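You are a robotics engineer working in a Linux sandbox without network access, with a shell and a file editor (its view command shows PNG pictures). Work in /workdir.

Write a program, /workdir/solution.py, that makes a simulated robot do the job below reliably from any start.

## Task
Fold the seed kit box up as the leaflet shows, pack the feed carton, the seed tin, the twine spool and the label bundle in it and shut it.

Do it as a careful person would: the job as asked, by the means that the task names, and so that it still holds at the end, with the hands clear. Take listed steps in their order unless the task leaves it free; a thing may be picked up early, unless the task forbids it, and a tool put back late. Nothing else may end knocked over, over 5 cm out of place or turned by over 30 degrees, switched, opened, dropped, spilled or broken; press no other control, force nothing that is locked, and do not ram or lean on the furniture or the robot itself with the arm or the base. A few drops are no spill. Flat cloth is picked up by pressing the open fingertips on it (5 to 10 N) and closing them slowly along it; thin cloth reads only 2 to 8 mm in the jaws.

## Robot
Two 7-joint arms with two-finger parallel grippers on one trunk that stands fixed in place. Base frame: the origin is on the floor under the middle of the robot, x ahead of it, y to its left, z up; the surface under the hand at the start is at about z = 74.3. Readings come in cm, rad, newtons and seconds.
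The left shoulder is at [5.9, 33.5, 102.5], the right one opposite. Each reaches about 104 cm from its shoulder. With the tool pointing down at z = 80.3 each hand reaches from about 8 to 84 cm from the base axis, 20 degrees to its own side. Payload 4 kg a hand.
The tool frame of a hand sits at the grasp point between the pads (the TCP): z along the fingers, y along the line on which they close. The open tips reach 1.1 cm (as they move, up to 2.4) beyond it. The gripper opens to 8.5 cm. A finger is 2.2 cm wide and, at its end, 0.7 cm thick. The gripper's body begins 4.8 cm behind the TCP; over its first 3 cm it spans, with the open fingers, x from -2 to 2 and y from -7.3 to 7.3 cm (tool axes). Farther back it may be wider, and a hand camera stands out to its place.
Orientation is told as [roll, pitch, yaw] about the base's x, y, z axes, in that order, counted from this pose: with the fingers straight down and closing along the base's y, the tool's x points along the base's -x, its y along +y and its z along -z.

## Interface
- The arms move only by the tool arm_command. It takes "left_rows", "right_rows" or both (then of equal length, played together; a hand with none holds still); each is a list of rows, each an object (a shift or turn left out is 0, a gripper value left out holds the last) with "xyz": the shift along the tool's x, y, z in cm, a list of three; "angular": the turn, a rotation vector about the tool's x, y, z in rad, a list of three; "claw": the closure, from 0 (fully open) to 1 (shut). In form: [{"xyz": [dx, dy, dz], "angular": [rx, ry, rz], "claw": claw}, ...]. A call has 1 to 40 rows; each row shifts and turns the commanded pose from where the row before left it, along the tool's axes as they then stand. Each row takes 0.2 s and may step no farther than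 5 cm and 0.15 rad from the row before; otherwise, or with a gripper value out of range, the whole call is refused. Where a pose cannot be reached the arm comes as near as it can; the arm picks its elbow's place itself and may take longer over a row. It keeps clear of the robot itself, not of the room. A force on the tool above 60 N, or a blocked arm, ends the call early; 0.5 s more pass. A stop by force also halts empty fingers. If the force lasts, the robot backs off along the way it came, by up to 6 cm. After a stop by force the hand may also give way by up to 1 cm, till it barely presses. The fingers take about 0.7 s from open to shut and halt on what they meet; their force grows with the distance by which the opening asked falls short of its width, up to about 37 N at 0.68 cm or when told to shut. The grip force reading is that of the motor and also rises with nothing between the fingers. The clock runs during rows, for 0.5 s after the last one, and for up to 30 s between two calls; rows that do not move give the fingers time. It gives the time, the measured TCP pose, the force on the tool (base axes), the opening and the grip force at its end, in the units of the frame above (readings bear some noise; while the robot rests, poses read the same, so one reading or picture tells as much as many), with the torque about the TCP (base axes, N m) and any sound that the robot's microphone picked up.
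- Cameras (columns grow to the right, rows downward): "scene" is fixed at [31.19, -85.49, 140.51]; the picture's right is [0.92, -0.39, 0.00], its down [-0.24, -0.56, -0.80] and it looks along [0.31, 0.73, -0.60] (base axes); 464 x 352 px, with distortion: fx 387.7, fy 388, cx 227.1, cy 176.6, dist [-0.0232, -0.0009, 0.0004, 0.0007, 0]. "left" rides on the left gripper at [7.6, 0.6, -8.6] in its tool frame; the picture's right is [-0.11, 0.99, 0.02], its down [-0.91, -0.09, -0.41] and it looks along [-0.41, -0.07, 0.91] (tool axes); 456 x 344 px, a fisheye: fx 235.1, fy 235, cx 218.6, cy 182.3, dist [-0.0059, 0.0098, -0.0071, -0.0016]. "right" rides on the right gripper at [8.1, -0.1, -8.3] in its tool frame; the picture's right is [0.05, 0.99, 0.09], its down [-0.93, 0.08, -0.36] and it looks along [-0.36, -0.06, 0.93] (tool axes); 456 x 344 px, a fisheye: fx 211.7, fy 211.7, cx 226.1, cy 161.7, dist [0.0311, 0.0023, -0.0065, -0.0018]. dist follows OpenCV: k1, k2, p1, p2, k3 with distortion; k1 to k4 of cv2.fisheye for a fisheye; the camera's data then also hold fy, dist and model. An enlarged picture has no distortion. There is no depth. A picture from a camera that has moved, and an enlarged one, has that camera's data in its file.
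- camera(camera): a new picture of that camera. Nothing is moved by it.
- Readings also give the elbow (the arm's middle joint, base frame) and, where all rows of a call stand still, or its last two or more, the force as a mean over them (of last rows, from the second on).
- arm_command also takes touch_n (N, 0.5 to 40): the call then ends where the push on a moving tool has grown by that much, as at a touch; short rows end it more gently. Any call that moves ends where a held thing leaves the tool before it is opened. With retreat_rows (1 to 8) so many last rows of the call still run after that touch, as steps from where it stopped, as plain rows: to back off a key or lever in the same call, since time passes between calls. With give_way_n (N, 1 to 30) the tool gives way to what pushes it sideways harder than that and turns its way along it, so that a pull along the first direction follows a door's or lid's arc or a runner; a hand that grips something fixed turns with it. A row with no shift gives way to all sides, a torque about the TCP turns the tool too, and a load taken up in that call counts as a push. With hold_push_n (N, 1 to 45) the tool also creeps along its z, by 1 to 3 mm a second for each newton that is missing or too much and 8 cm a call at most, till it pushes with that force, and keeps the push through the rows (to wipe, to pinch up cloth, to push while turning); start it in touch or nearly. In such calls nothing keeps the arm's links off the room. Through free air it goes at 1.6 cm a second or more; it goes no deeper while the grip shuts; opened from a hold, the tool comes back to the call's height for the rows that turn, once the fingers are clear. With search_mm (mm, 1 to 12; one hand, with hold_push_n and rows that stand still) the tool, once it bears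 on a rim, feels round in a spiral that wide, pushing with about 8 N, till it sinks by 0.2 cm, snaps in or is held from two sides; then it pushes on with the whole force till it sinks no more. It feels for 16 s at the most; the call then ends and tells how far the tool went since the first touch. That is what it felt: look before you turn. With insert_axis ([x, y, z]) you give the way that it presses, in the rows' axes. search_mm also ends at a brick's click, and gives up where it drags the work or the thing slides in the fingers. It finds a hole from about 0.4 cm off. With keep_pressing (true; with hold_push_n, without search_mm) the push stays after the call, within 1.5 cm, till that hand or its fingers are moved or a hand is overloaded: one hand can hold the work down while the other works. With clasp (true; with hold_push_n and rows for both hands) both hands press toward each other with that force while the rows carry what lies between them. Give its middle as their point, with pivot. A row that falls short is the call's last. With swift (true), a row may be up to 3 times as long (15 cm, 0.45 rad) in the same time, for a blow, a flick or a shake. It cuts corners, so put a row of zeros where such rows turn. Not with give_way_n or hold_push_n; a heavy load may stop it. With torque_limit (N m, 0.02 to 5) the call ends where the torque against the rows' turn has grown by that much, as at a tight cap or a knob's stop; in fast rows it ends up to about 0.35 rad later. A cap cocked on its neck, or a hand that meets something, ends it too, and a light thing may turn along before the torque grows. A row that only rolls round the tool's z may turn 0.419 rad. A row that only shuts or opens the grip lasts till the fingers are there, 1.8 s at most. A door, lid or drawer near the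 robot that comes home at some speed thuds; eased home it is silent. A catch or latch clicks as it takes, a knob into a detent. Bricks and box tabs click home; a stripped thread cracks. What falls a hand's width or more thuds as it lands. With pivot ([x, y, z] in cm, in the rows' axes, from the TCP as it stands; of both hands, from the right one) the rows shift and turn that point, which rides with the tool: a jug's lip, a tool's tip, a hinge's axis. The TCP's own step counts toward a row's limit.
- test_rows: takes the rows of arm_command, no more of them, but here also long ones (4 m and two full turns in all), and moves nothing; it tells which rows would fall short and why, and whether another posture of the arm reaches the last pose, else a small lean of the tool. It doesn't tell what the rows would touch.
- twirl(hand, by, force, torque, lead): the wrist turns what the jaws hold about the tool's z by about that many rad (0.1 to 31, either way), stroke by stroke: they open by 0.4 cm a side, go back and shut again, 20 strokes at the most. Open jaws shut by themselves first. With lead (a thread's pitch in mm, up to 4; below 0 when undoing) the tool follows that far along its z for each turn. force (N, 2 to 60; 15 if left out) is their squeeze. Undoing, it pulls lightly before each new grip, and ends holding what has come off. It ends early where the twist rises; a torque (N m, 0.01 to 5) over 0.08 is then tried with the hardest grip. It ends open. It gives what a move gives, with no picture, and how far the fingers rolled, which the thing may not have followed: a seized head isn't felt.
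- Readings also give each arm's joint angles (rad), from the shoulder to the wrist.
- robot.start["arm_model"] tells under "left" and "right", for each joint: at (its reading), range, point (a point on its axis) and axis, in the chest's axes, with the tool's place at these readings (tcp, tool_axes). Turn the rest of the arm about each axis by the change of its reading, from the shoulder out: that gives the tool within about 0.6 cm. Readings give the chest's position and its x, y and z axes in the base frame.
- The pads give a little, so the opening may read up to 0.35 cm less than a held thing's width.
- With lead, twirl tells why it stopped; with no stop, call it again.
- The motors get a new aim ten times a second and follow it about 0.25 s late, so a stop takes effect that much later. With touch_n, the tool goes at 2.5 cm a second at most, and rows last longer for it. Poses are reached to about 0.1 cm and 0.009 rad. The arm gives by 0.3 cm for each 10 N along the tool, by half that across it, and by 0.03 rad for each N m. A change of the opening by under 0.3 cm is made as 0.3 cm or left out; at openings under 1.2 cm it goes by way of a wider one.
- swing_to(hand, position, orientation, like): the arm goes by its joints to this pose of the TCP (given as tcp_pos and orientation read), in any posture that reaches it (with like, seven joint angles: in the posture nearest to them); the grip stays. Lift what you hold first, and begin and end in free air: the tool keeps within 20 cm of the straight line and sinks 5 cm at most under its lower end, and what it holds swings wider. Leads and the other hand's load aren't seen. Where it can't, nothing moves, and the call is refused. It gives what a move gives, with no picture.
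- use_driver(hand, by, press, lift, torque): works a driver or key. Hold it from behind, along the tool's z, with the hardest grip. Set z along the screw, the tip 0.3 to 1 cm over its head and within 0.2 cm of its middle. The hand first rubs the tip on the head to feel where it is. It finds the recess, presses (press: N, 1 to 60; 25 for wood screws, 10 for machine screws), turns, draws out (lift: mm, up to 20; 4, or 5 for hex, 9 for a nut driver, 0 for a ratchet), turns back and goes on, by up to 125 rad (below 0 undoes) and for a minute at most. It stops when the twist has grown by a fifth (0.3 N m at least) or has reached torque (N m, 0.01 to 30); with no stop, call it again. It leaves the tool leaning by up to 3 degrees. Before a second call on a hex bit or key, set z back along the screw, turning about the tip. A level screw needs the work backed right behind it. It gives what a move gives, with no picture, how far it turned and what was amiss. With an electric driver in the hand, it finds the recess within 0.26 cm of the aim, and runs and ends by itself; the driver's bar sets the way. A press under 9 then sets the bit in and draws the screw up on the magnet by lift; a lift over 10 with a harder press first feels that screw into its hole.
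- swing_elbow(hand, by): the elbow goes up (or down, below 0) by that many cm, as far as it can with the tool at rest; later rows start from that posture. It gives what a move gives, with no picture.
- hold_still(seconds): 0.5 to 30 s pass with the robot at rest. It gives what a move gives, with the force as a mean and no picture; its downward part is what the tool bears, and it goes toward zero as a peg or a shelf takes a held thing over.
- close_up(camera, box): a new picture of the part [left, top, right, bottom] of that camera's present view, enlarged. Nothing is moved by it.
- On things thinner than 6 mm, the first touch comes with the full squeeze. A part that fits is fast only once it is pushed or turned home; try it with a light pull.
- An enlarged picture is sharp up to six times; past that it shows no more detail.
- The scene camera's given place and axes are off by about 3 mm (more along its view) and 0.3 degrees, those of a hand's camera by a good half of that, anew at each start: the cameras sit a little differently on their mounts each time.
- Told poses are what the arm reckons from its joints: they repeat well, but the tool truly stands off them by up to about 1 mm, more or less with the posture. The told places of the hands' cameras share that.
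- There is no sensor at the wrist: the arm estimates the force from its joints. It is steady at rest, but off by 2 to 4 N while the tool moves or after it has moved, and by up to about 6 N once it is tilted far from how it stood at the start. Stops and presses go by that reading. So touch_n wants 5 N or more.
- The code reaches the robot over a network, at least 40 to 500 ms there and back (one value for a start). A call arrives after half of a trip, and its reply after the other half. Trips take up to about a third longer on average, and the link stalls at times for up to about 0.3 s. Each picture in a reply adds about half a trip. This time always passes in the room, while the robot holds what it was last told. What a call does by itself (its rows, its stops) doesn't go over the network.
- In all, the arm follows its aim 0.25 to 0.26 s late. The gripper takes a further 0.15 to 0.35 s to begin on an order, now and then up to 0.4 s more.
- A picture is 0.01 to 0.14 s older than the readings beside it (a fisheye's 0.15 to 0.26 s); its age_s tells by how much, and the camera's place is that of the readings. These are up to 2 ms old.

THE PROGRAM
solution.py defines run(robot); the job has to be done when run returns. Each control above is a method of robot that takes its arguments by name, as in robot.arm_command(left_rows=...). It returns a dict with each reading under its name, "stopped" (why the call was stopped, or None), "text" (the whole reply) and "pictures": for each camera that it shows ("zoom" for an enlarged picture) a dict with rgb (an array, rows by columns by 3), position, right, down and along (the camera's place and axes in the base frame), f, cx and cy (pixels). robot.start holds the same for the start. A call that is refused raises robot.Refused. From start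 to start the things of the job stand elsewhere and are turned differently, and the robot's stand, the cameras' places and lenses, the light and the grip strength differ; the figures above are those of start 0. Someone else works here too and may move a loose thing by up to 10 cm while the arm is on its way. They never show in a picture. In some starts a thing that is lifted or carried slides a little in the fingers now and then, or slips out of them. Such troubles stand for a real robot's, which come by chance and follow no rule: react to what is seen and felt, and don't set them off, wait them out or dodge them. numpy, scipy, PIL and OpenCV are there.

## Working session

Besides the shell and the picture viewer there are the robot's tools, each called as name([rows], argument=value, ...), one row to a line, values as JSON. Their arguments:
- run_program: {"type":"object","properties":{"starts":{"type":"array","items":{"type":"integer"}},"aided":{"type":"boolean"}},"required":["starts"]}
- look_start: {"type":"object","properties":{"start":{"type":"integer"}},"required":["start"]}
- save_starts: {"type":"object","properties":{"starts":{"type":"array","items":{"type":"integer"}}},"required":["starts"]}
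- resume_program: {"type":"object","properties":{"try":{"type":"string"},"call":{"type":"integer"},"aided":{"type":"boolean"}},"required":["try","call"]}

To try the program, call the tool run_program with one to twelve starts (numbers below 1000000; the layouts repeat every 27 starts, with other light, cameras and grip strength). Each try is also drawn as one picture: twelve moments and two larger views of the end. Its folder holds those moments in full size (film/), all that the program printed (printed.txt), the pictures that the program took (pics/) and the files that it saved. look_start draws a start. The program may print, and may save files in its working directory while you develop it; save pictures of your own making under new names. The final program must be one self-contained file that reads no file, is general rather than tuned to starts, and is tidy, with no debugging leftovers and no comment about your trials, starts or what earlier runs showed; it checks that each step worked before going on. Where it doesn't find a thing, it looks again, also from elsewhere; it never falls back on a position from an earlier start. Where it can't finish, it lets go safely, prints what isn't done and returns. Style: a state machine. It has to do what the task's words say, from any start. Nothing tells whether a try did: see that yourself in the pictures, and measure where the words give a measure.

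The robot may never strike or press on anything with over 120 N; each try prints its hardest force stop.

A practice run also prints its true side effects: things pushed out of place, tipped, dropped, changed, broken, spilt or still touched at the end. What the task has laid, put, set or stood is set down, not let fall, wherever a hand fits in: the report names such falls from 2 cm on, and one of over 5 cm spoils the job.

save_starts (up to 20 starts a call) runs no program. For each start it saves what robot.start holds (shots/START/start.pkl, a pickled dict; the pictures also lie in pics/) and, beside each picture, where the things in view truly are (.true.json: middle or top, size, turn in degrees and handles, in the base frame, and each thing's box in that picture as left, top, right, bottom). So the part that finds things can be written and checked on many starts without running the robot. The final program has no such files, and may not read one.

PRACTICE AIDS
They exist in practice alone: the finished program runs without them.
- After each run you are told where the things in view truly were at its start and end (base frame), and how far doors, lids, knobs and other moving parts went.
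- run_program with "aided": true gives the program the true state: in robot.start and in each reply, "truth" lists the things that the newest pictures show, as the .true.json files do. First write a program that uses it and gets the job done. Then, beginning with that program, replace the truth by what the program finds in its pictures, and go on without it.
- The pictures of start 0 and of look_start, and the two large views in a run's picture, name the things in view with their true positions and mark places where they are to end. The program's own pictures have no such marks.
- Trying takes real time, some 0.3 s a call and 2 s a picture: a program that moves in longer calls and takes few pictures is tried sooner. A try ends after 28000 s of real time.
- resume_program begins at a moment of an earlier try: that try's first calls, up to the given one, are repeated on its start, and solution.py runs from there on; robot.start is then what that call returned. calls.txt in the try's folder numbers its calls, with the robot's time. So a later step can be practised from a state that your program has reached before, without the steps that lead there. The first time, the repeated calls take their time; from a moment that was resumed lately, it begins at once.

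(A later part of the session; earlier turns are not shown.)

```bash
cd /workdir && cat src/c_items.py src/d_arms.py src/e_poses.py
```

```text
# ---------------------------------------------------------------------------- the things to pack

# A thing's usual size, the room it needs round its middle, its place in the box and the jaws' line there.
Kind = namedtuple("Kind", "size is_round radius place jaws")
KINDS = {
    "feed carton": Kind((7.5, 4.7, 2.0), False, 4.7, (1.7, -0.35), V),
    "seed tin": Kind((5.4, 5.4, 1.9), True, 2.9, (0.0, 5.55), U),
    "twine spool": Kind((4.65, 4.65, 2.05), True, 2.5, (0.0, -5.85), U),
    "label bundle": Kind((10.1, 1.85, 1.7), False, 5.5, (-5.4, 0.0), U),
}
# Against card only the green part of these things stands out: its share of their length and width.
GREEN_PARTS = {"twine spool": (0.22, 0.22), "label bundle": (0.38, 1)}
Sighting = namedtuple("Sighting", "misfit foot across length width on_edge")


def tones_on(view, grid):
    return [cv2.GaussianBlur(tone, (0, 0), max(0.1 / grid.cell, 0.6)) for tone in view.sample(grid.points)]


def like_table(warm, green, light):
    return (np.abs(warm) < 0.33) & (np.abs(green) < 0.1) & (np.abs(light + 0.1) < 0.45)


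def patches(mask, grid):
    """The solid parts of a mask that are neither specks nor larger than any of the things."""
    disc = cv2.getStructuringElement(cv2.MORPH_ELLIPSE, (int(0.5 / grid.cell) | 1,) * 2)
    mask = cv2.morphologyEx(np.uint8(ndimage.binary_closing(mask, iterations=2)), cv2.MORPH_OPEN, disc)
    labels = ndimage.label(ndimage.binary_fill_holes(mask))[0]
    return (labels == label for label, count in enumerate(np.bincount(labels.ravel()))
            if label and 0.3 < count * grid.cell ** 2 < 70)


def sightings(name, view, box, near, on_edge):
    """Each patch of a thing's colour at the level of its top, and how ill it suits."""
    kind = KINDS[name]
    length, width, height = np.take(kind.size, (0, 2, 1) if on_edge else (0, 1, 2))
    level = box.origin[2] + height
    grid = table_grid(level, 0.2) if near is None else Grid((*near[:2], level), (16, 16), 0.08)
    warm, green, light = tones_on(view, grid)
    on_card = grid.distance(view.silhouette(box, grid)) < 0.5
    leafy = (green > 0.09) & ((warm < 0.7) | (name == "twine spool"))
    pale = (warm > 0.65) & (light > -0.45) & ~on_card
    mask = {"feed carton": pale | (warm > 0.6) & (green > 0.06) & on_card,
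            "seed tin": green < -0.14,
            "twine spool": pale & (green < 0.2) | leafy & (on_card | on_edge),
            "label bundle": leafy | (warm > 0.45) & ~on_card}[name]
    ground = np.where(on_card, np.abs(green) < 0.1, like_table(warm, green, light))
    for patch in patches(mask, grid):
        points = grid.points[patch]
        spreads, ways = np.linalg.eigh(np.cov(points[:, :2].T))
        size = np.sqrt(spreads[::-1] * (16 if kind.is_round and not on_edge else 12))
        in_card = on_card[patch].mean() > 0.8
        partial = in_card and name in GREEN_PARTS and not on_edge
        size /= GREEN_PARTS[name] if partial else 1
        misfit = np.hypot(np.log(size[0] / length), (size[1] - width) / 5)
        if misfit < 0.6:
            away = grid.distance(patch)
            clutter = 1 - ground[(away > 0.6) & (away < 1.8)].mean()
            misfit = 0.7 * misfit + 0.3 * clutter if in_card else misfit + clutter
            misfit += name == "label bundle" and leafy[patch].mean() < 0.1
            misfit += name == "feed carton" and np.nanmean(green[patch]) < -0.02
            yield Sighting(misfit, points.mean(axis=0) - height * Z, bearing(ways[:, 0]),
                           *((length, width + 0.2) if partial else size), on_edge)


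def find_item(name, views, box, near=None, maybe_on_edge=True):
    """The best sighting of a thing in these views, anywhere or near a point; None if there is none."""
    for on_edge in (False, True)[:1 + maybe_on_edge]:
        found = [seen for view in views for seen in sightings(name, view, box, near, on_edge) if seen.misfit < 0.45]
        if found:
            return min(found, key=lambda seen: seen.misfit)
    return None


def bare_table(views, grid):
    """The cells that some view shows to be bare table."""
    bare = np.any([like_table(*tones_on(view, grid)) for view in views], axis=0)
    return ndimage.binary_closing(ndimage.binary_opening(bare, iterations=2), iterations=3)



# ---------------------------------------------------------------------------- moving

TIP, WIDE = 2.4, 8.5                  # how far the shut fingers reach beyond the TCP; full opening
FOREHAND, REACH = 33.4, 72.0          # from the fingertips to the wrist; from there to the shoulder
DOWN = np.diag([-1.0, 1.0, -1.0])
SIDES = {"left": 1, "right": -1}


class Pose(namedtuple("Pose", "tip axes gap", defaults=(None, None, None))):
    """Where the shut fingertips would be, the tool's axes and the opening; None leaves one as it is."""

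    def opened(self, gap):
        return self._replace(gap=gap)

    def shifted(self, by):
        return self._replace(tip=np.add(self.tip, by))

    def backed(self, by):
        return self.shifted(-by * self.axes[:, 2])

    def turned(self, axis, angle, pivot):
        turn = spin(axis, angle)
        return Pose(pivot + turn @ np.subtract(self.tip, pivot), turn @ self.axes, self.gap)


def tool(yaw, lean_u=0, lean_v=0):
    """Fingers down, the camera toward +v at yaw 0, the wrist leaning toward +u and toward +v."""
    return spin(U, -lean_v) @ spin(V, lean_u) @ spin(Z, yaw - 90) @ DOWN


def upright(camera):
    """Fingers down in the base frame, with the camera at this bearing from them."""
    return spin(Z, camera + 180) @ DOWN


def corner_drop(axes):
    """How far the lowest corner of the shut fingertips lies below their middle."""
    return 1.05 * abs(axes[2, 0]) + 0.4 * abs(axes[2, 1])


def shortening(gap):
    """How far the fingertips draw back as they open."""
    return 5.69 - np.sqrt(5.715 ** 2 - (gap / 2 - 0.49) ** 2)


def row_between(old, new):
    row = {"xyz": ((new.backed(TIP).tip - old.backed(TIP).tip) @ old.axes).tolist(),
           "angular": Rotation.from_matrix(old.axes.T @ new.axes).as_rotvec().tolist()}
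    return row if new.gap is None else {**row, "claw": float(np.clip(1 - new.gap / WIDE, 0, 1))}


class Arms:
    """Takes the hands through poses in the base frame."""

    def __init__(self, robot):
        self.robot, self.reply, self.clicks = robot, robot.start, 0
        chest = np.array(robot.start["chest position"])
        self.shoulders = {hand: chest + (5.9, 33.5 * side, 0) for hand, side in SIDES.items()}
        self.aims = {hand: self.measured(hand) for hand in HANDS}

    def measured(self, hand):
        axes = Rotation.from_euler("xyz", self.reply[hand + "_orientation"]).as_matrix() @ DOWN
        return Pose(self.reply[hand + "_tcp_pos"] + TIP * axes[:, 2], axes, self.reply[hand + "_grip_width"])

    def within_reach(self, hand, pose):
        """The pose, leant toward the shoulder as far as the arm's length calls for."""
        axis = np.cross(Z, self.shoulders[hand] - pose.tip)
        for lean in range(40):
            leant = pose.turned(axis / np.linalg.norm(axis), lean, pose.tip)
            if np.linalg.norm(leant.backed(FOREHAND).tip - self.shoulders[hand]) < REACH:
                break
        return leant

    def plan(self, paths, step, turn):
        """Cuts the hands' paths side by side into steps of at most this shift and turn."""
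        steps = {hand: [self.aims[hand]] for hand in paths}
        for leg in range(max(map(len, paths.values()))):
            legs, count = {}, 1
            for hand, path in paths.items():
                start, goal = steps[hand][-1], path[leg] if leg < len(path) else Pose()
                goal = self.within_reach(hand, Pose(start.tip if goal.tip is None else np.asarray(goal.tip),
                                                    start.axes if goal.axes is None else goal.axes, goal.gap))
                shift = goal.tip - start.tip
                twist = Rotation.from_matrix(start.axes.T @ goal.axes).as_rotvec(degrees=True)
                legs[hand] = start, shift, twist, goal.gap
                count = max(count, np.linalg.norm(shift) / step, np.linalg.norm(twist) / turn)
            for hand, (start, shift, twist, gap) in legs.items():
                for share in np.linspace(0, 1, int(np.ceil(count)) + 1)[1:]:
                    change = Rotation.from_rotvec(share * twist, degrees=True).as_matrix()
                    steps[hand].append(Pose(start.tip + share * shift, start.axes @ change, gap))
        return steps

    def move(self, paths, step=3.0, turn=7.5, rest=0, touch=None, loaded=None):
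        """Runs the paths and rests some rows; gives False where the touch asked for ended them."""
        steps = {hand: poses + [poses[-1].opened(None)] * rest for hand, poses in self.plan(paths, step, turn).items()}
        options = {"touch_n": touch} if touch else {}
        for first in range(0, max(map(len, steps.values())) - 1, 40):
            rows = {hand + "_rows": list(map(row_between, poses[first:], poses[first + 1:first + 41]))
                    for hand, poses in steps.items()}
            self.reply = self.robot.arm_command(**rows, **options)
            text, stopped = self.reply["text"], self.reply["stopped"]
            self.clicks += sum(line.count("click") for line in text.splitlines() if line.startswith("heard"))
            short = "out of reach" in text or "short by" in text
            if not short and not stopped:
                continue
            before, self.aims = self.aims, {hand: self.measured(hand) for hand in HANDS}
            if short:
                raise Setback("an arm fell short")
            if "left the tool" not in stopped:
                if touch:
                    return False
                raise Setback(stopped)
            if loaded:
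                self.wait(1)
                if not self.grips(loaded):
                    raise Slip("the thing has slipped out of the fingers")
            # What has merely lost touch with a pad for a moment is no reason to stop.
            row = first + int(re.search(r"\d+|$", stopped).group() or 1)
            remainder = {hand: steps[hand][row:] if hand in steps else [before[hand].opened(None)] for hand in HANDS}
            return self.move(remainder, step, turn, 0, touch, loaded)
        self.aims = {**self.aims, **{hand: poses[-1].opened(None) for hand, poses in steps.items()}}
        return True

    def wait(self, seconds):
        self.reply = self.robot.hold_still(seconds=seconds)

    def grips(self, hand):
        return self.reply[hand + "_grasp_force"] > 6

    def flipped(self, hand):
        """Whether a wrist has gone over backward."""
        return self.reply[hand + "_joint angles"][5] < 0

    def reset(self, hand):
        """Swings an arm into its usual posture, high above the table."""
        x, y, z = self.aims[hand].tip
        if z < 93:
            self.move({hand: [Pose((x, y, 98))]})
        self.reply = self.robot.swing_to(hand=hand, position=[40, 26 * SIDES[hand], 104], orientation=[0, 0, np.pi],
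                                         like=[0.2, 0.2, 0, 1.7, 0, 1.2, 0])
        self.aims = {hand: self.measured(hand) for hand in HANDS}

    def raise_elbows(self):
        for hand in HANDS:
            self.reply = self.robot.swing_elbow(hand=hand, by=40)


# ---------------------------------------------------------------------------- poses in the box frame

FAR, NEAR = -1, 1
ON_FRONT_WALL = Pose((7.82, 0, 2.6), tool(180))
REAR_CREASE, FRONT_CREASE = -BASE_U * U, (BASE_U + HALF) * U


def resting(u, v, z, axes):
    """Shut fingertips with their lowest corner at the level z."""
    return Pose((u, v, z + corner_drop(axes)), axes, 0)


def by_edge(point, axes, way):
    """Shut fingertips with their narrow edge that faces this way at the point."""
    return Pose(point - 1.05 * axes[:, 0] * np.sign(axes[:, 0] @ way), axes, 0)


def by_finger(point, axes, gap, way):
    """Open jaws with the tip of the finger that lies this way at the point."""
    return Pose(point - gap / 2 * axes[:, 1] * np.sign(axes[:, 1] @ way), axes, gap).backed(-shortening(gap))


def facing(wrist, jaws, camera):
    """The tool's axes from the way to the wrist, the jaws' line and roughly the camera's side."""
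    x = np.cross(wrist, jaws)
    x *= np.sign(x @ camera) / np.linalg.norm(x)
    return np.column_stack([x, np.cross(x, wrist), -wrist])


def biting(edge, axes, gap):
    """Slanted jaws astride a raised edge, which lies nearer to the lower finger."""
    lower = -axes[:, 1] * np.sign(axes[2, 1])
    inward = np.cross(lower, U) * np.sign(lower[1])
    return Pose(edge + 1.7 * inward - 1.1 * lower, axes, gap)


def on_side(side, angle, u, lean, yaw, grip, lift=0.4):
    """Pinching a side wall that stands at this angle, grip cm from its crease."""
    return Pose((u, side * (BASE_V + grip * cos(angle)), lift + grip * sin(angle)),
                tool(yaw, lean, side * (90 - angle)))


def on_ear(end, side, angle, grip):
    """Pinching an ear of a side that leans out a little; end is 1 at the front and -1 at the back."""
    crease = np.array([end * EAR_U, side * BASE_V, 0.2])
    pose = Pose(crease + (end * grip, 0, 2.7), tool(180 + 90 * end * side))
    return pose.turned(Z, -end * side * angle, crease).turned(U, -6 * side, crease)


def inner_wall_point(front, top, inner, along):
    """A point on the outer face of the inner wall while the three front creases have these angles."""
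    total = front + top + inner
    return (BASE_U * U + HALF * Z + WALL * ray(front) + WALL_TOP * ray(front + top)
            + along * ray(total) + HALF * ray(total - 90))


def rolling_path():
    """How a fingertip raises the front wall and rolls the inner wall over the ears."""
    path = [by_edge((u, 0, z), tool(270, 28), -U) for u, z in ((16.2, 4.6), (14.2, 6.7), (12.4, 8), (10.3, 8.9))]
    for *folds, along in ((86, 6, 6, 3.4), (91, 16, 12, 4.0), (91, 30, 12, 4.5)):
        outward = ray(sum(folds) - 90)
        path.append(Pose(inner_wall_point(*folds, along) + 1.05 * abs(sin(sum(folds) - 140)) * outward,
                         tool(270, 40)))
    for folds in ((91, 48, 12), (86, 55, 12), (86, 70, 12), (86, 80, 16), (88, 82, 30), (89, 84, 45), (90, 84, 62)):
        pose = by_edge(inner_wall_point(*folds, 3.7), tool(270, np.interp(sum(folds), (150, 240), (40, 5))), U)
        path.append(pose.turned(U, np.interp(sum(folds), (150, 220), (0, 15)), pose.tip))
    return [pose.shifted(-3 * V) for pose in path]


def lid_point(back, lid, along):
    return REAR_CREASE + HALF * Z + WALL * ray(180 - back) + along * ray(180 - back - lid)


def on_lid(back, lid, along, lean, clear=0):
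    """Shut fingertips against the outside of the lid, or this far clear of it."""
    axes, outward = tool(90, -lean), ray(270 - back - lid)
    return Pose(lid_point(back, lid, along) + (HALF + clear + 1.05 * abs(outward @ axes[:, 0])) * outward, axes, 0)


def on_wing(side, angle, back):
    """Pinching a wing from the lid's free end."""
    along, out = ray(180 - back), side * cos(angle) * V + sin(angle) * ray(90 - back)
    return Pose(lid_point(back, 0, 11.8) + side * WING_V * V + 3.4 * out,
                facing(cos(60) * out + sin(60) * along, np.cross(along, out), -side * out))


def on_flap(angle, back):
    """Pinching the flap of the open lid."""
    out = ray(180 - back - angle)
    return Pose(lid_point(back, 0, LID) + 2 * V + 2.4 * out,
                facing(cos(35) * out + sin(35) * V, np.cross(V, out), -V))


def astride_flap(lid, flap, clear=0):
    """Half-open jaws over the lid's front corner, one fingertip against the flap."""
    point = lid_point(89, lid, LID) + 2.7 * ray(91 - lid - flap) + (HALF + clear) * ray(181 - lid - flap)
    return by_finger(point, tool(180, 25), 4.8, U)
```

```bash
cd /workdir && cat src/f_job.py
```

```text
# ---------------------------------------------------------------------------- the job

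SIDE_PANELS = {(name, side) for name in ("side", "front ear", "back ear") for side in (FAR, NEAR)}
LID_PANELS = {"back", "lid", "flap", ("wing", FAR), ("wing", NEAR)}
ONE_PLY, THREE_PLY = (0.15, 0.7), (0.7, 1.3)
OVER_THINGS, OVER_RIM, OVER_LID = 3, 6.9, 19
LID_REST = 37                         # the back wall's angle under the weight of the open lid


class Job:
    """What is known of the table, and the moves that the states share."""

    def __init__(self, robot):
        self.robot, self.arms = robot, Arms(robot)
        self.mounts, self.tones = dict.fromkeys(HANDS, np.zeros(6)), dict.fromkeys(HANDS)
        self.box = self.edge = self.table = self.bare = None
        self.views, self.items, self.packed = [], {}, set()
        self.handled = set()          # panels that have been bent, whether or not their fold is finished
        self.loaded = None            # the hand that holds one of the things

    def go(self, front=None, back=None, **options):
        """Moves the hands at the box's front and back through poses in the box frame."""
        paths = zip(HANDS[::self.box.mirror], (front, back))
        return self.arms.move({hand: [self.box.place(pose) for pose in path] for hand, path in paths if path},
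                              **options)

    def hand(self, role):
        return HANDS[::self.box.mirror][role == "back"]

    def view(self, hand, reply=None):
        picture = (reply or self.robot.camera(camera=hand))["pictures"][hand]
        return View(hand, picture, self.arms.measured(hand), self.mounts[hand], self.tones[hand])

    def overview(self, stands):
        """Pictures of both cameras from high above the table."""
        views = []
        for x, y in stands:
            self.arms.move({hand: [Pose((x, y * side, 106), upright(0), WIDE)] for hand, side in SIDES.items()},
                           rest=2)
            views += [self.view(hand) for hand in HANDS]
        return views

    def look(self):
        """Finds the box anew from above."""
        for hand in filter(self.arms.flipped, HANDS):
            self.arms.reset(hand)
        self.go([Pose((10, 0, 22), tool(180), WIDE), Pose((9, 0, 22), tool(90))],
                [Pose((-22, 0, 24), tool(180), WIDE), Pose(None, tool(270))], rest=2)
        self.views = [self.view(hand) for hand in HANDS]
        self.go([Pose(None, tool(180))], [Pose(None, tool(180))])
        self.arms.raise_elbows()
        folds = self.box.folds
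        skip = {name for name in SIDE_PANELS if ("side", name[1]) in self.handled and "front" not in folds}
        if "back" in self.handled:
            skip |= LID_PANELS
        if "front" in self.handled and "front" not in folds:
            skip |= {"front", "top", "inner"}
        box, agreement = fit_box(self.views, self.box, skip)
        if agreement < 0.6:
            rough = search_box(self.views, self.box, self.box.heading + np.arange(-40, 41, 4), 14)
            box, agreement = max((box, agreement), fit_box(self.views, rough, skip), key=lambda fit: fit[1])
        if agreement < 0.35:
            raise Setback("the box does not look as it should")
        self.box = box

    def gauge(self, name, angles):
        """Which of these angles of a crease suits the last look best; 0 if card and edges show it flat."""
        if name not in self.handled:
            return 0
        flat, bent = self.box.folded({name: 0}), [self.box.folded({name: angle}) for angle in angles]
        matches = [match_outline(view, flat, set(PANELS) - {name}, 0.6) for view in self.views]
        edges_seen = sum(2 * len(match[0]) - match[3] for match in matches) >= 0
        return likeliest(self.views, bent + [flat] if edges_seen else bent).folds[name]

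    def confirm(self, changes, along_with=()):
        """Looks whether these creases have taken their folds, and notes them if so."""
        before = {name: angle for name, angle in self.box.folds.items() if name not in changes}
        self.box = self.box.folded({**changes, **dict(along_with)})
        try:
            self.look()
            if not all(self.gauge(name, [angle]) for name, angle in changes.items()):
                raise Setback("the fold has not held")
        except Setback:
            self.box.folds = before
            raise

    def pinch(self, role, thickness=ONE_PLY):
        self.go(**{role: [Pose(gap=0)]}, rest=5)
        self.check_grip(role, thickness)

    def check_grip(self, role, thickness=ONE_PLY):
        for seconds in (2, 6, 15):
            if self.arms.measured(self.hand(role)).gap > thickness[1]:
                self.arms.wait(seconds)
        if not thickness[0] < self.arms.measured(self.hand(role)).gap < thickness[1]:
            raise Setback("the fingers do not hold the card")

    def crease(self, role, poses, seconds):
        """Bends a pinched panel well past its place and holds it there, since card springs back."""
        self.go(**{role: poses}, step=1)
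        self.arms.wait(seconds)
        self.check_grip(role)

    def release(self, role, pose, gap=3):
        self.go(**{role: [Pose(gap=gap)]}, rest=3)
        self.go(**{role: [pose.backed(8)]})

    def carry(self, role, pose, box):
        """Slides the box to a new place by the wall that is pinched."""
        self.box = box
        self.go(**{role: [pose]}, step=0.8, turn=2.5)

    def at_edge(self):
        """The place where the blank's near side juts out over the table's edge."""
        y = 3 * self.box.mirror
        edge = np.polyval(self.edge, y)
        return self.box.moved(min(edge + np.interp(edge, (28, 33), (8.5, 7.5)), 49.5), y,
                              90 * self.box.mirror - np.degrees(np.arctan(self.edge[0])))

    def at_work(self, margin=0.7, nearest=49):
        """The place straight before the robot where the base lies wholly on the table."""
        y = 3 * self.box.mirror
        edge = np.polyval(self.edge, (y - BASE_U, y + BASE_U)).max()
        return self.box.moved(max(nearest, edge + BASE_V + margin), y, 90 * self.box.mirror)

    def let_go(self):
        """Sets down what is held, opens the fingers and draws both hands clear."""
        arms = self.arms
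        if self.loaded:
            tip = arms.aims[self.loaded].tip
            with suppress(Setback):
                arms.move({self.loaded: [Pose(np.array([*tip[:2], self.table.z + 0.3]))]}, step=0.5, touch=6)
            self.loaded = None
        for hand in sorted(HANDS, key=lambda hand: -arms.aims[hand].tip[2]):
            pose = arms.measured(hand)
            clear = pose.opened(None).backed(8)
            for goal in (Pose(gap=pose.gap + 2.5 if pose.gap > 0.1 else 0), clear,
                         clear.shifted(max(0, 97 - clear.tip[2]) * Z)):
                with suppress(Setback):
                    arms.move({hand: [goal]}, step=1.5, rest=3)
        for hand in HANDS:
            with suppress(Setback, self.robot.Refused):
                arms.reset(hand)

    def find_items(self, views, names, maybe_on_edge=False):
        """Notes where these things are and where the table is free of tall ones."""
        self.items.update({name: find_item(name, views, self.box, None, maybe_on_edge) for name in names})
        self.table = table_grid(self.box.origin[2], 0.4)
        gaps = [self.lane([self.box]), *self.gaps_to_items().values()]
        self.bare = bare_table(views, self.table) | (np.min(gaps, axis=0) < 1.5)

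    def search_items(self, names):
        """Looks all over the table for these things, if need be also from other places."""
        rounds, views = (((65, 28), (44, 26)), ((62, 46), (40, 46)), ((60, 14), (42, 14))), []
        for stands in rounds:
            views += self.overview(stands)
            self.find_items(views, names, stands == rounds[-1])
            names = [name for name in names if self.items[name] is None]
            if not names:
                return
        raise Setback(f"the {names[0]} is nowhere to be seen")

    def lane(self, boxes):
        """For each cell of the table, how far it is from the card of any of these boxes."""
        slabs = self.box.slabs().values()
        return self.table.distance(self.table.fill(box.to_base(slab) for box in boxes for slab in slabs))

    def inland(self):
        """For each cell of the table, how far it is from the near edge."""
        return self.table.points[..., 0] - np.polyval(self.edge, self.table.points[..., 1])

    def gaps_to_items(self):
        return {name: np.linalg.norm(self.table.points - seen.foot, axis=2) - KINDS[name].radius
                for name, seen in self.items.items() if seen}

    def clearance(self, name):
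        """For each cell of the table, how far it is from anything but this thing and flat card."""
        upstanding = self.table.fill(self.box.to_base(slab) for slab in self.box.slabs().values()
                                     if slab[..., 2].max() > 1)
        others = [gaps for other, gaps in self.gaps_to_items().items() if other != name]
        return np.min([self.table.distance(~self.bare | upstanding), *others], axis=0)

    def free_spot(self, name, lane):
        """The nearest place for a thing that is well clear of everything and within reach."""
        foot, cells = self.items[name].foot, self.table.points
        stretch = np.linalg.norm((cells - self.arms.shoulders[HANDS[int(foot[1] < 0)]])[..., :2], axis=2)
        room = np.min([lane - 3.5, self.clearance(name) - 4, self.inland() - 4, 70 - stretch, stretch - 22], axis=0)
        merit = 12 * np.minimum(room, KINDS[name].radius) - np.linalg.norm(cells - foot, axis=2)
        return cells.reshape(-1, 3)[merit.argmax()]

    def in_box(self, point):
        return "front" in self.box.folds and (np.abs(self.box.from_base(point)[:2]) < (BASE_U, BASE_V)).all()

    def stowed(self, name):
        """Whether a thing lies flat in its place, clear of where the wings and the flap come down."""
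        seen, kind = self.items[name], KINDS[name]
        middle = self.box.from_base(seen.foot)[:2]
        across = np.abs(spin(Z, seen.across) @ U @ self.box.axes)[:2]
        extent = seen.width / 2 if kind.is_round else (seen.width * across + seen.length * across[::-1]) / 2
        inside = (middle + extent < (6.7, 9)).all() and (middle - extent > (-7.6, -9)).all()
        return inside and not seen.on_edge and np.linalg.norm(middle - kind.place) < 1.1

    def way_in(self, point):
        """The way of a thing from this place to above the box's rim: low and round the lid, where there is room."""
        if self.in_box(point):
            return [point + OVER_RIM * Z]
        u, v, _ = self.box.from_base(point)
        side = NEAR if v > 0 and u > -30 else FAR
        corners = [(max(u, -34), 18 * side), (0, 18 * side)] if u < 0 else [(min(u, 16), np.clip(v, -18, 18))]
        way = [self.box.to_base((*corner, OVER_THINGS)) for corner in [(u, v), *corners]]
        room = self.table.read(self.table.distance(~self.bare & (self.inland() > 2)),
                               np.linspace(way[:-1], way[1:], 20))
        if room.min() < min(7, room[0, 0] - 1):
            return [point + OVER_LID * Z, self.box.origin + OVER_LID * Z]
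        return [*way, way[-1] + (OVER_RIM - OVER_THINGS) * Z]

    def hover(self, name, hand=None):
        """Brings a hand over the thing and looks at it closely; gives that hand."""
        for _ in range(4):
            if self.items[name] is None:
                self.search_items([name])
            foot = self.items[name].foot
            if hand is None or foot[1] * SIDES[hand] < -12:
                hand = HANDS[int(foot[1] < 0)]
            other = HANDS[hand == "left"]
            above = Pose(foot + (-6, 0, 12), upright(0), WIDE)
            self.arms.move({hand: [above.shifted(10 * Z), above],
                            other: [Pose((44, 32 * SIDES[other], self.table.z + 24), upright(0))]}, rest=2)
            seen = self.items[name] = find_item(name, [self.view(hand)], self.box, foot)
            if seen and np.linalg.norm(seen.foot - foot) < 2:
                return hand
            self.rise(hand)
        raise Setback(f"the {name} is not where it was seen")

    def rise(self, hand):
        """Takes a hand straight up, above everything on the table."""
        pose = self.arms.aims[hand].opened(None)
        high = pose.shifted((self.table.z + 22 - pose.tip[2]) * Z)
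        self.arms.move({hand: [high, Pose(None, upright(0))]})

    def pick(self, name):
        """Takes a thing gently by its sides; gives the hand."""
        hand = self.hover(name)
        seen = self.items[name]
        gap, across = min(seen.width + (1 if self.in_box(seen.foot) else 2), WIDE), seen.across
        if KINDS[name].is_round and not seen.on_edge:
            room, fingers = self.clearance(name), np.outer((-1, 1), (gap / 2 + 0.5, gap / 2 + 2)).ravel()
            across = max(sorted(range(0, 180, 15), key=lambda way: abs(way - 90)), key=lambda way: min(
                4, *self.table.read(room, seen.foot + np.outer(fingers, spin(Z, way) @ U))))
        arm = bearing(seen.foot - self.arms.shoulders[hand])
        axes = upright(arm + wrap(2 * (across + 90 - arm)) / 2)
        grasp = self.arms.within_reach(hand, Pose(seen.foot + (2 if seen.on_edge else 0.5) * Z, axes, gap))
        grasp = grasp.shifted((gap / 2 * abs(grasp.axes[2, 1]) - shortening(seen.width)) * Z)
        self.arms.move({hand: [grasp.shifted(10 * Z), grasp.backed(6)]}, rest=2)
        now = find_item(name, [self.view(hand)], self.box, seen.foot, False)
        if now and not seen.on_edge and np.linalg.norm(now.foot - seen.foot) > 1.6:
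            self.items[name] = now
            raise Setback(f"the {name} has been moved")
        floor = 2 * HALF * self.in_box(seen.foot)
        if not self.arms.move({hand: [grasp.shifted(floor * Z)]}, step=0.5, touch=8):
            # The thing may be lying on another one.
            floor = self.arms.aims[hand].tip[2] - grasp.tip[2] + 0.4
            if floor > 2.9:
                raise Setback(f"a finger came down on something by the {name}")
            self.arms.move({hand: [grasp.shifted(floor * Z)]})
        self.items[name] = seen._replace(foot=seen.foot + floor * Z)
        for squeeze in (0.6, 0.95):
            self.arms.move({hand: [Pose(gap=seen.width - squeeze)]}, rest=6)
            if self.arms.grips(hand):
                return hand
        raise Setback(f"the fingers have missed the {name}")

    def transfer(self, name, goal, jaws=None):
        """Sets a thing down on the goal, if asked with the jaws along a bearing; gives the hand."""
        hand = self.loaded = self.pick(name)
        grasp, width, seen = self.arms.aims[hand], self.arms.measured(hand).gap, self.items[name]
        if seen.on_edge:
            goal, jaws = self.free_spot(name, self.lane([self.box])), None
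        turn = 0 if jaws is None else wrap(2 * (jaws - bearing(grasp.axes[:, 1]))) / 2
        twist = wrap(bearing(grasp.axes[:, 0]) - bearing(goal - self.arms.shoulders[hand])) + turn
        if abs(twist) > 120:
            turn -= 180 * np.sign(twist)
        halfway, down = (grasp.turned(Z, share * turn, seen.foot).shifted(goal - seen.foot) for share in (0.5, 1))
        way = [seen.foot + OVER_THINGS * Z, goal + OVER_THINGS * Z]
        if self.in_box(seen.foot) or self.in_box(goal):
            way = self.way_in(seen.foot) + self.way_in(goal)[::-1]
        path = [grasp.backed(2.5), *(grasp.shifted(point - seen.foot) for point in way[:-1]),
                halfway.shifted((way[-2] + way[-1]) / 2 - goal), down.shifted(way[-1] - goal), down.shifted(2.8 * Z)]
        if seen.on_edge:
            axis = down.axes[:, 0] * np.sign(down.axes[:, 1] @ (self.arms.shoulders[hand] - goal))
            down = down.turned(axis, 35, goal).shifted(0.5 * Z)
        try:
            self.arms.move({hand: path}, step=2, loaded=hand)
            self.arms.move({hand: [down.shifted(-0.1 * Z)]}, step=0.4, touch=6, loaded=hand)
        except Slip:
            self.loaded = None
            raise
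        finally:
            self.items[name] = seen._replace(foot=np.array([*self.arms.measured(hand).tip[:2], self.table.z]))
        self.arms.move({hand: [Pose(gap=width + (3 if seen.on_edge else 0.9))]}, rest=4)
        self.loaded = None
        self.arms.move({hand: [down.backed(7)]}, step=1.5)
        self.rise(hand)
        if seen.on_edge:
            raise Setback(f"the {name} stood on edge and had to be laid flat first")
        return hand
```

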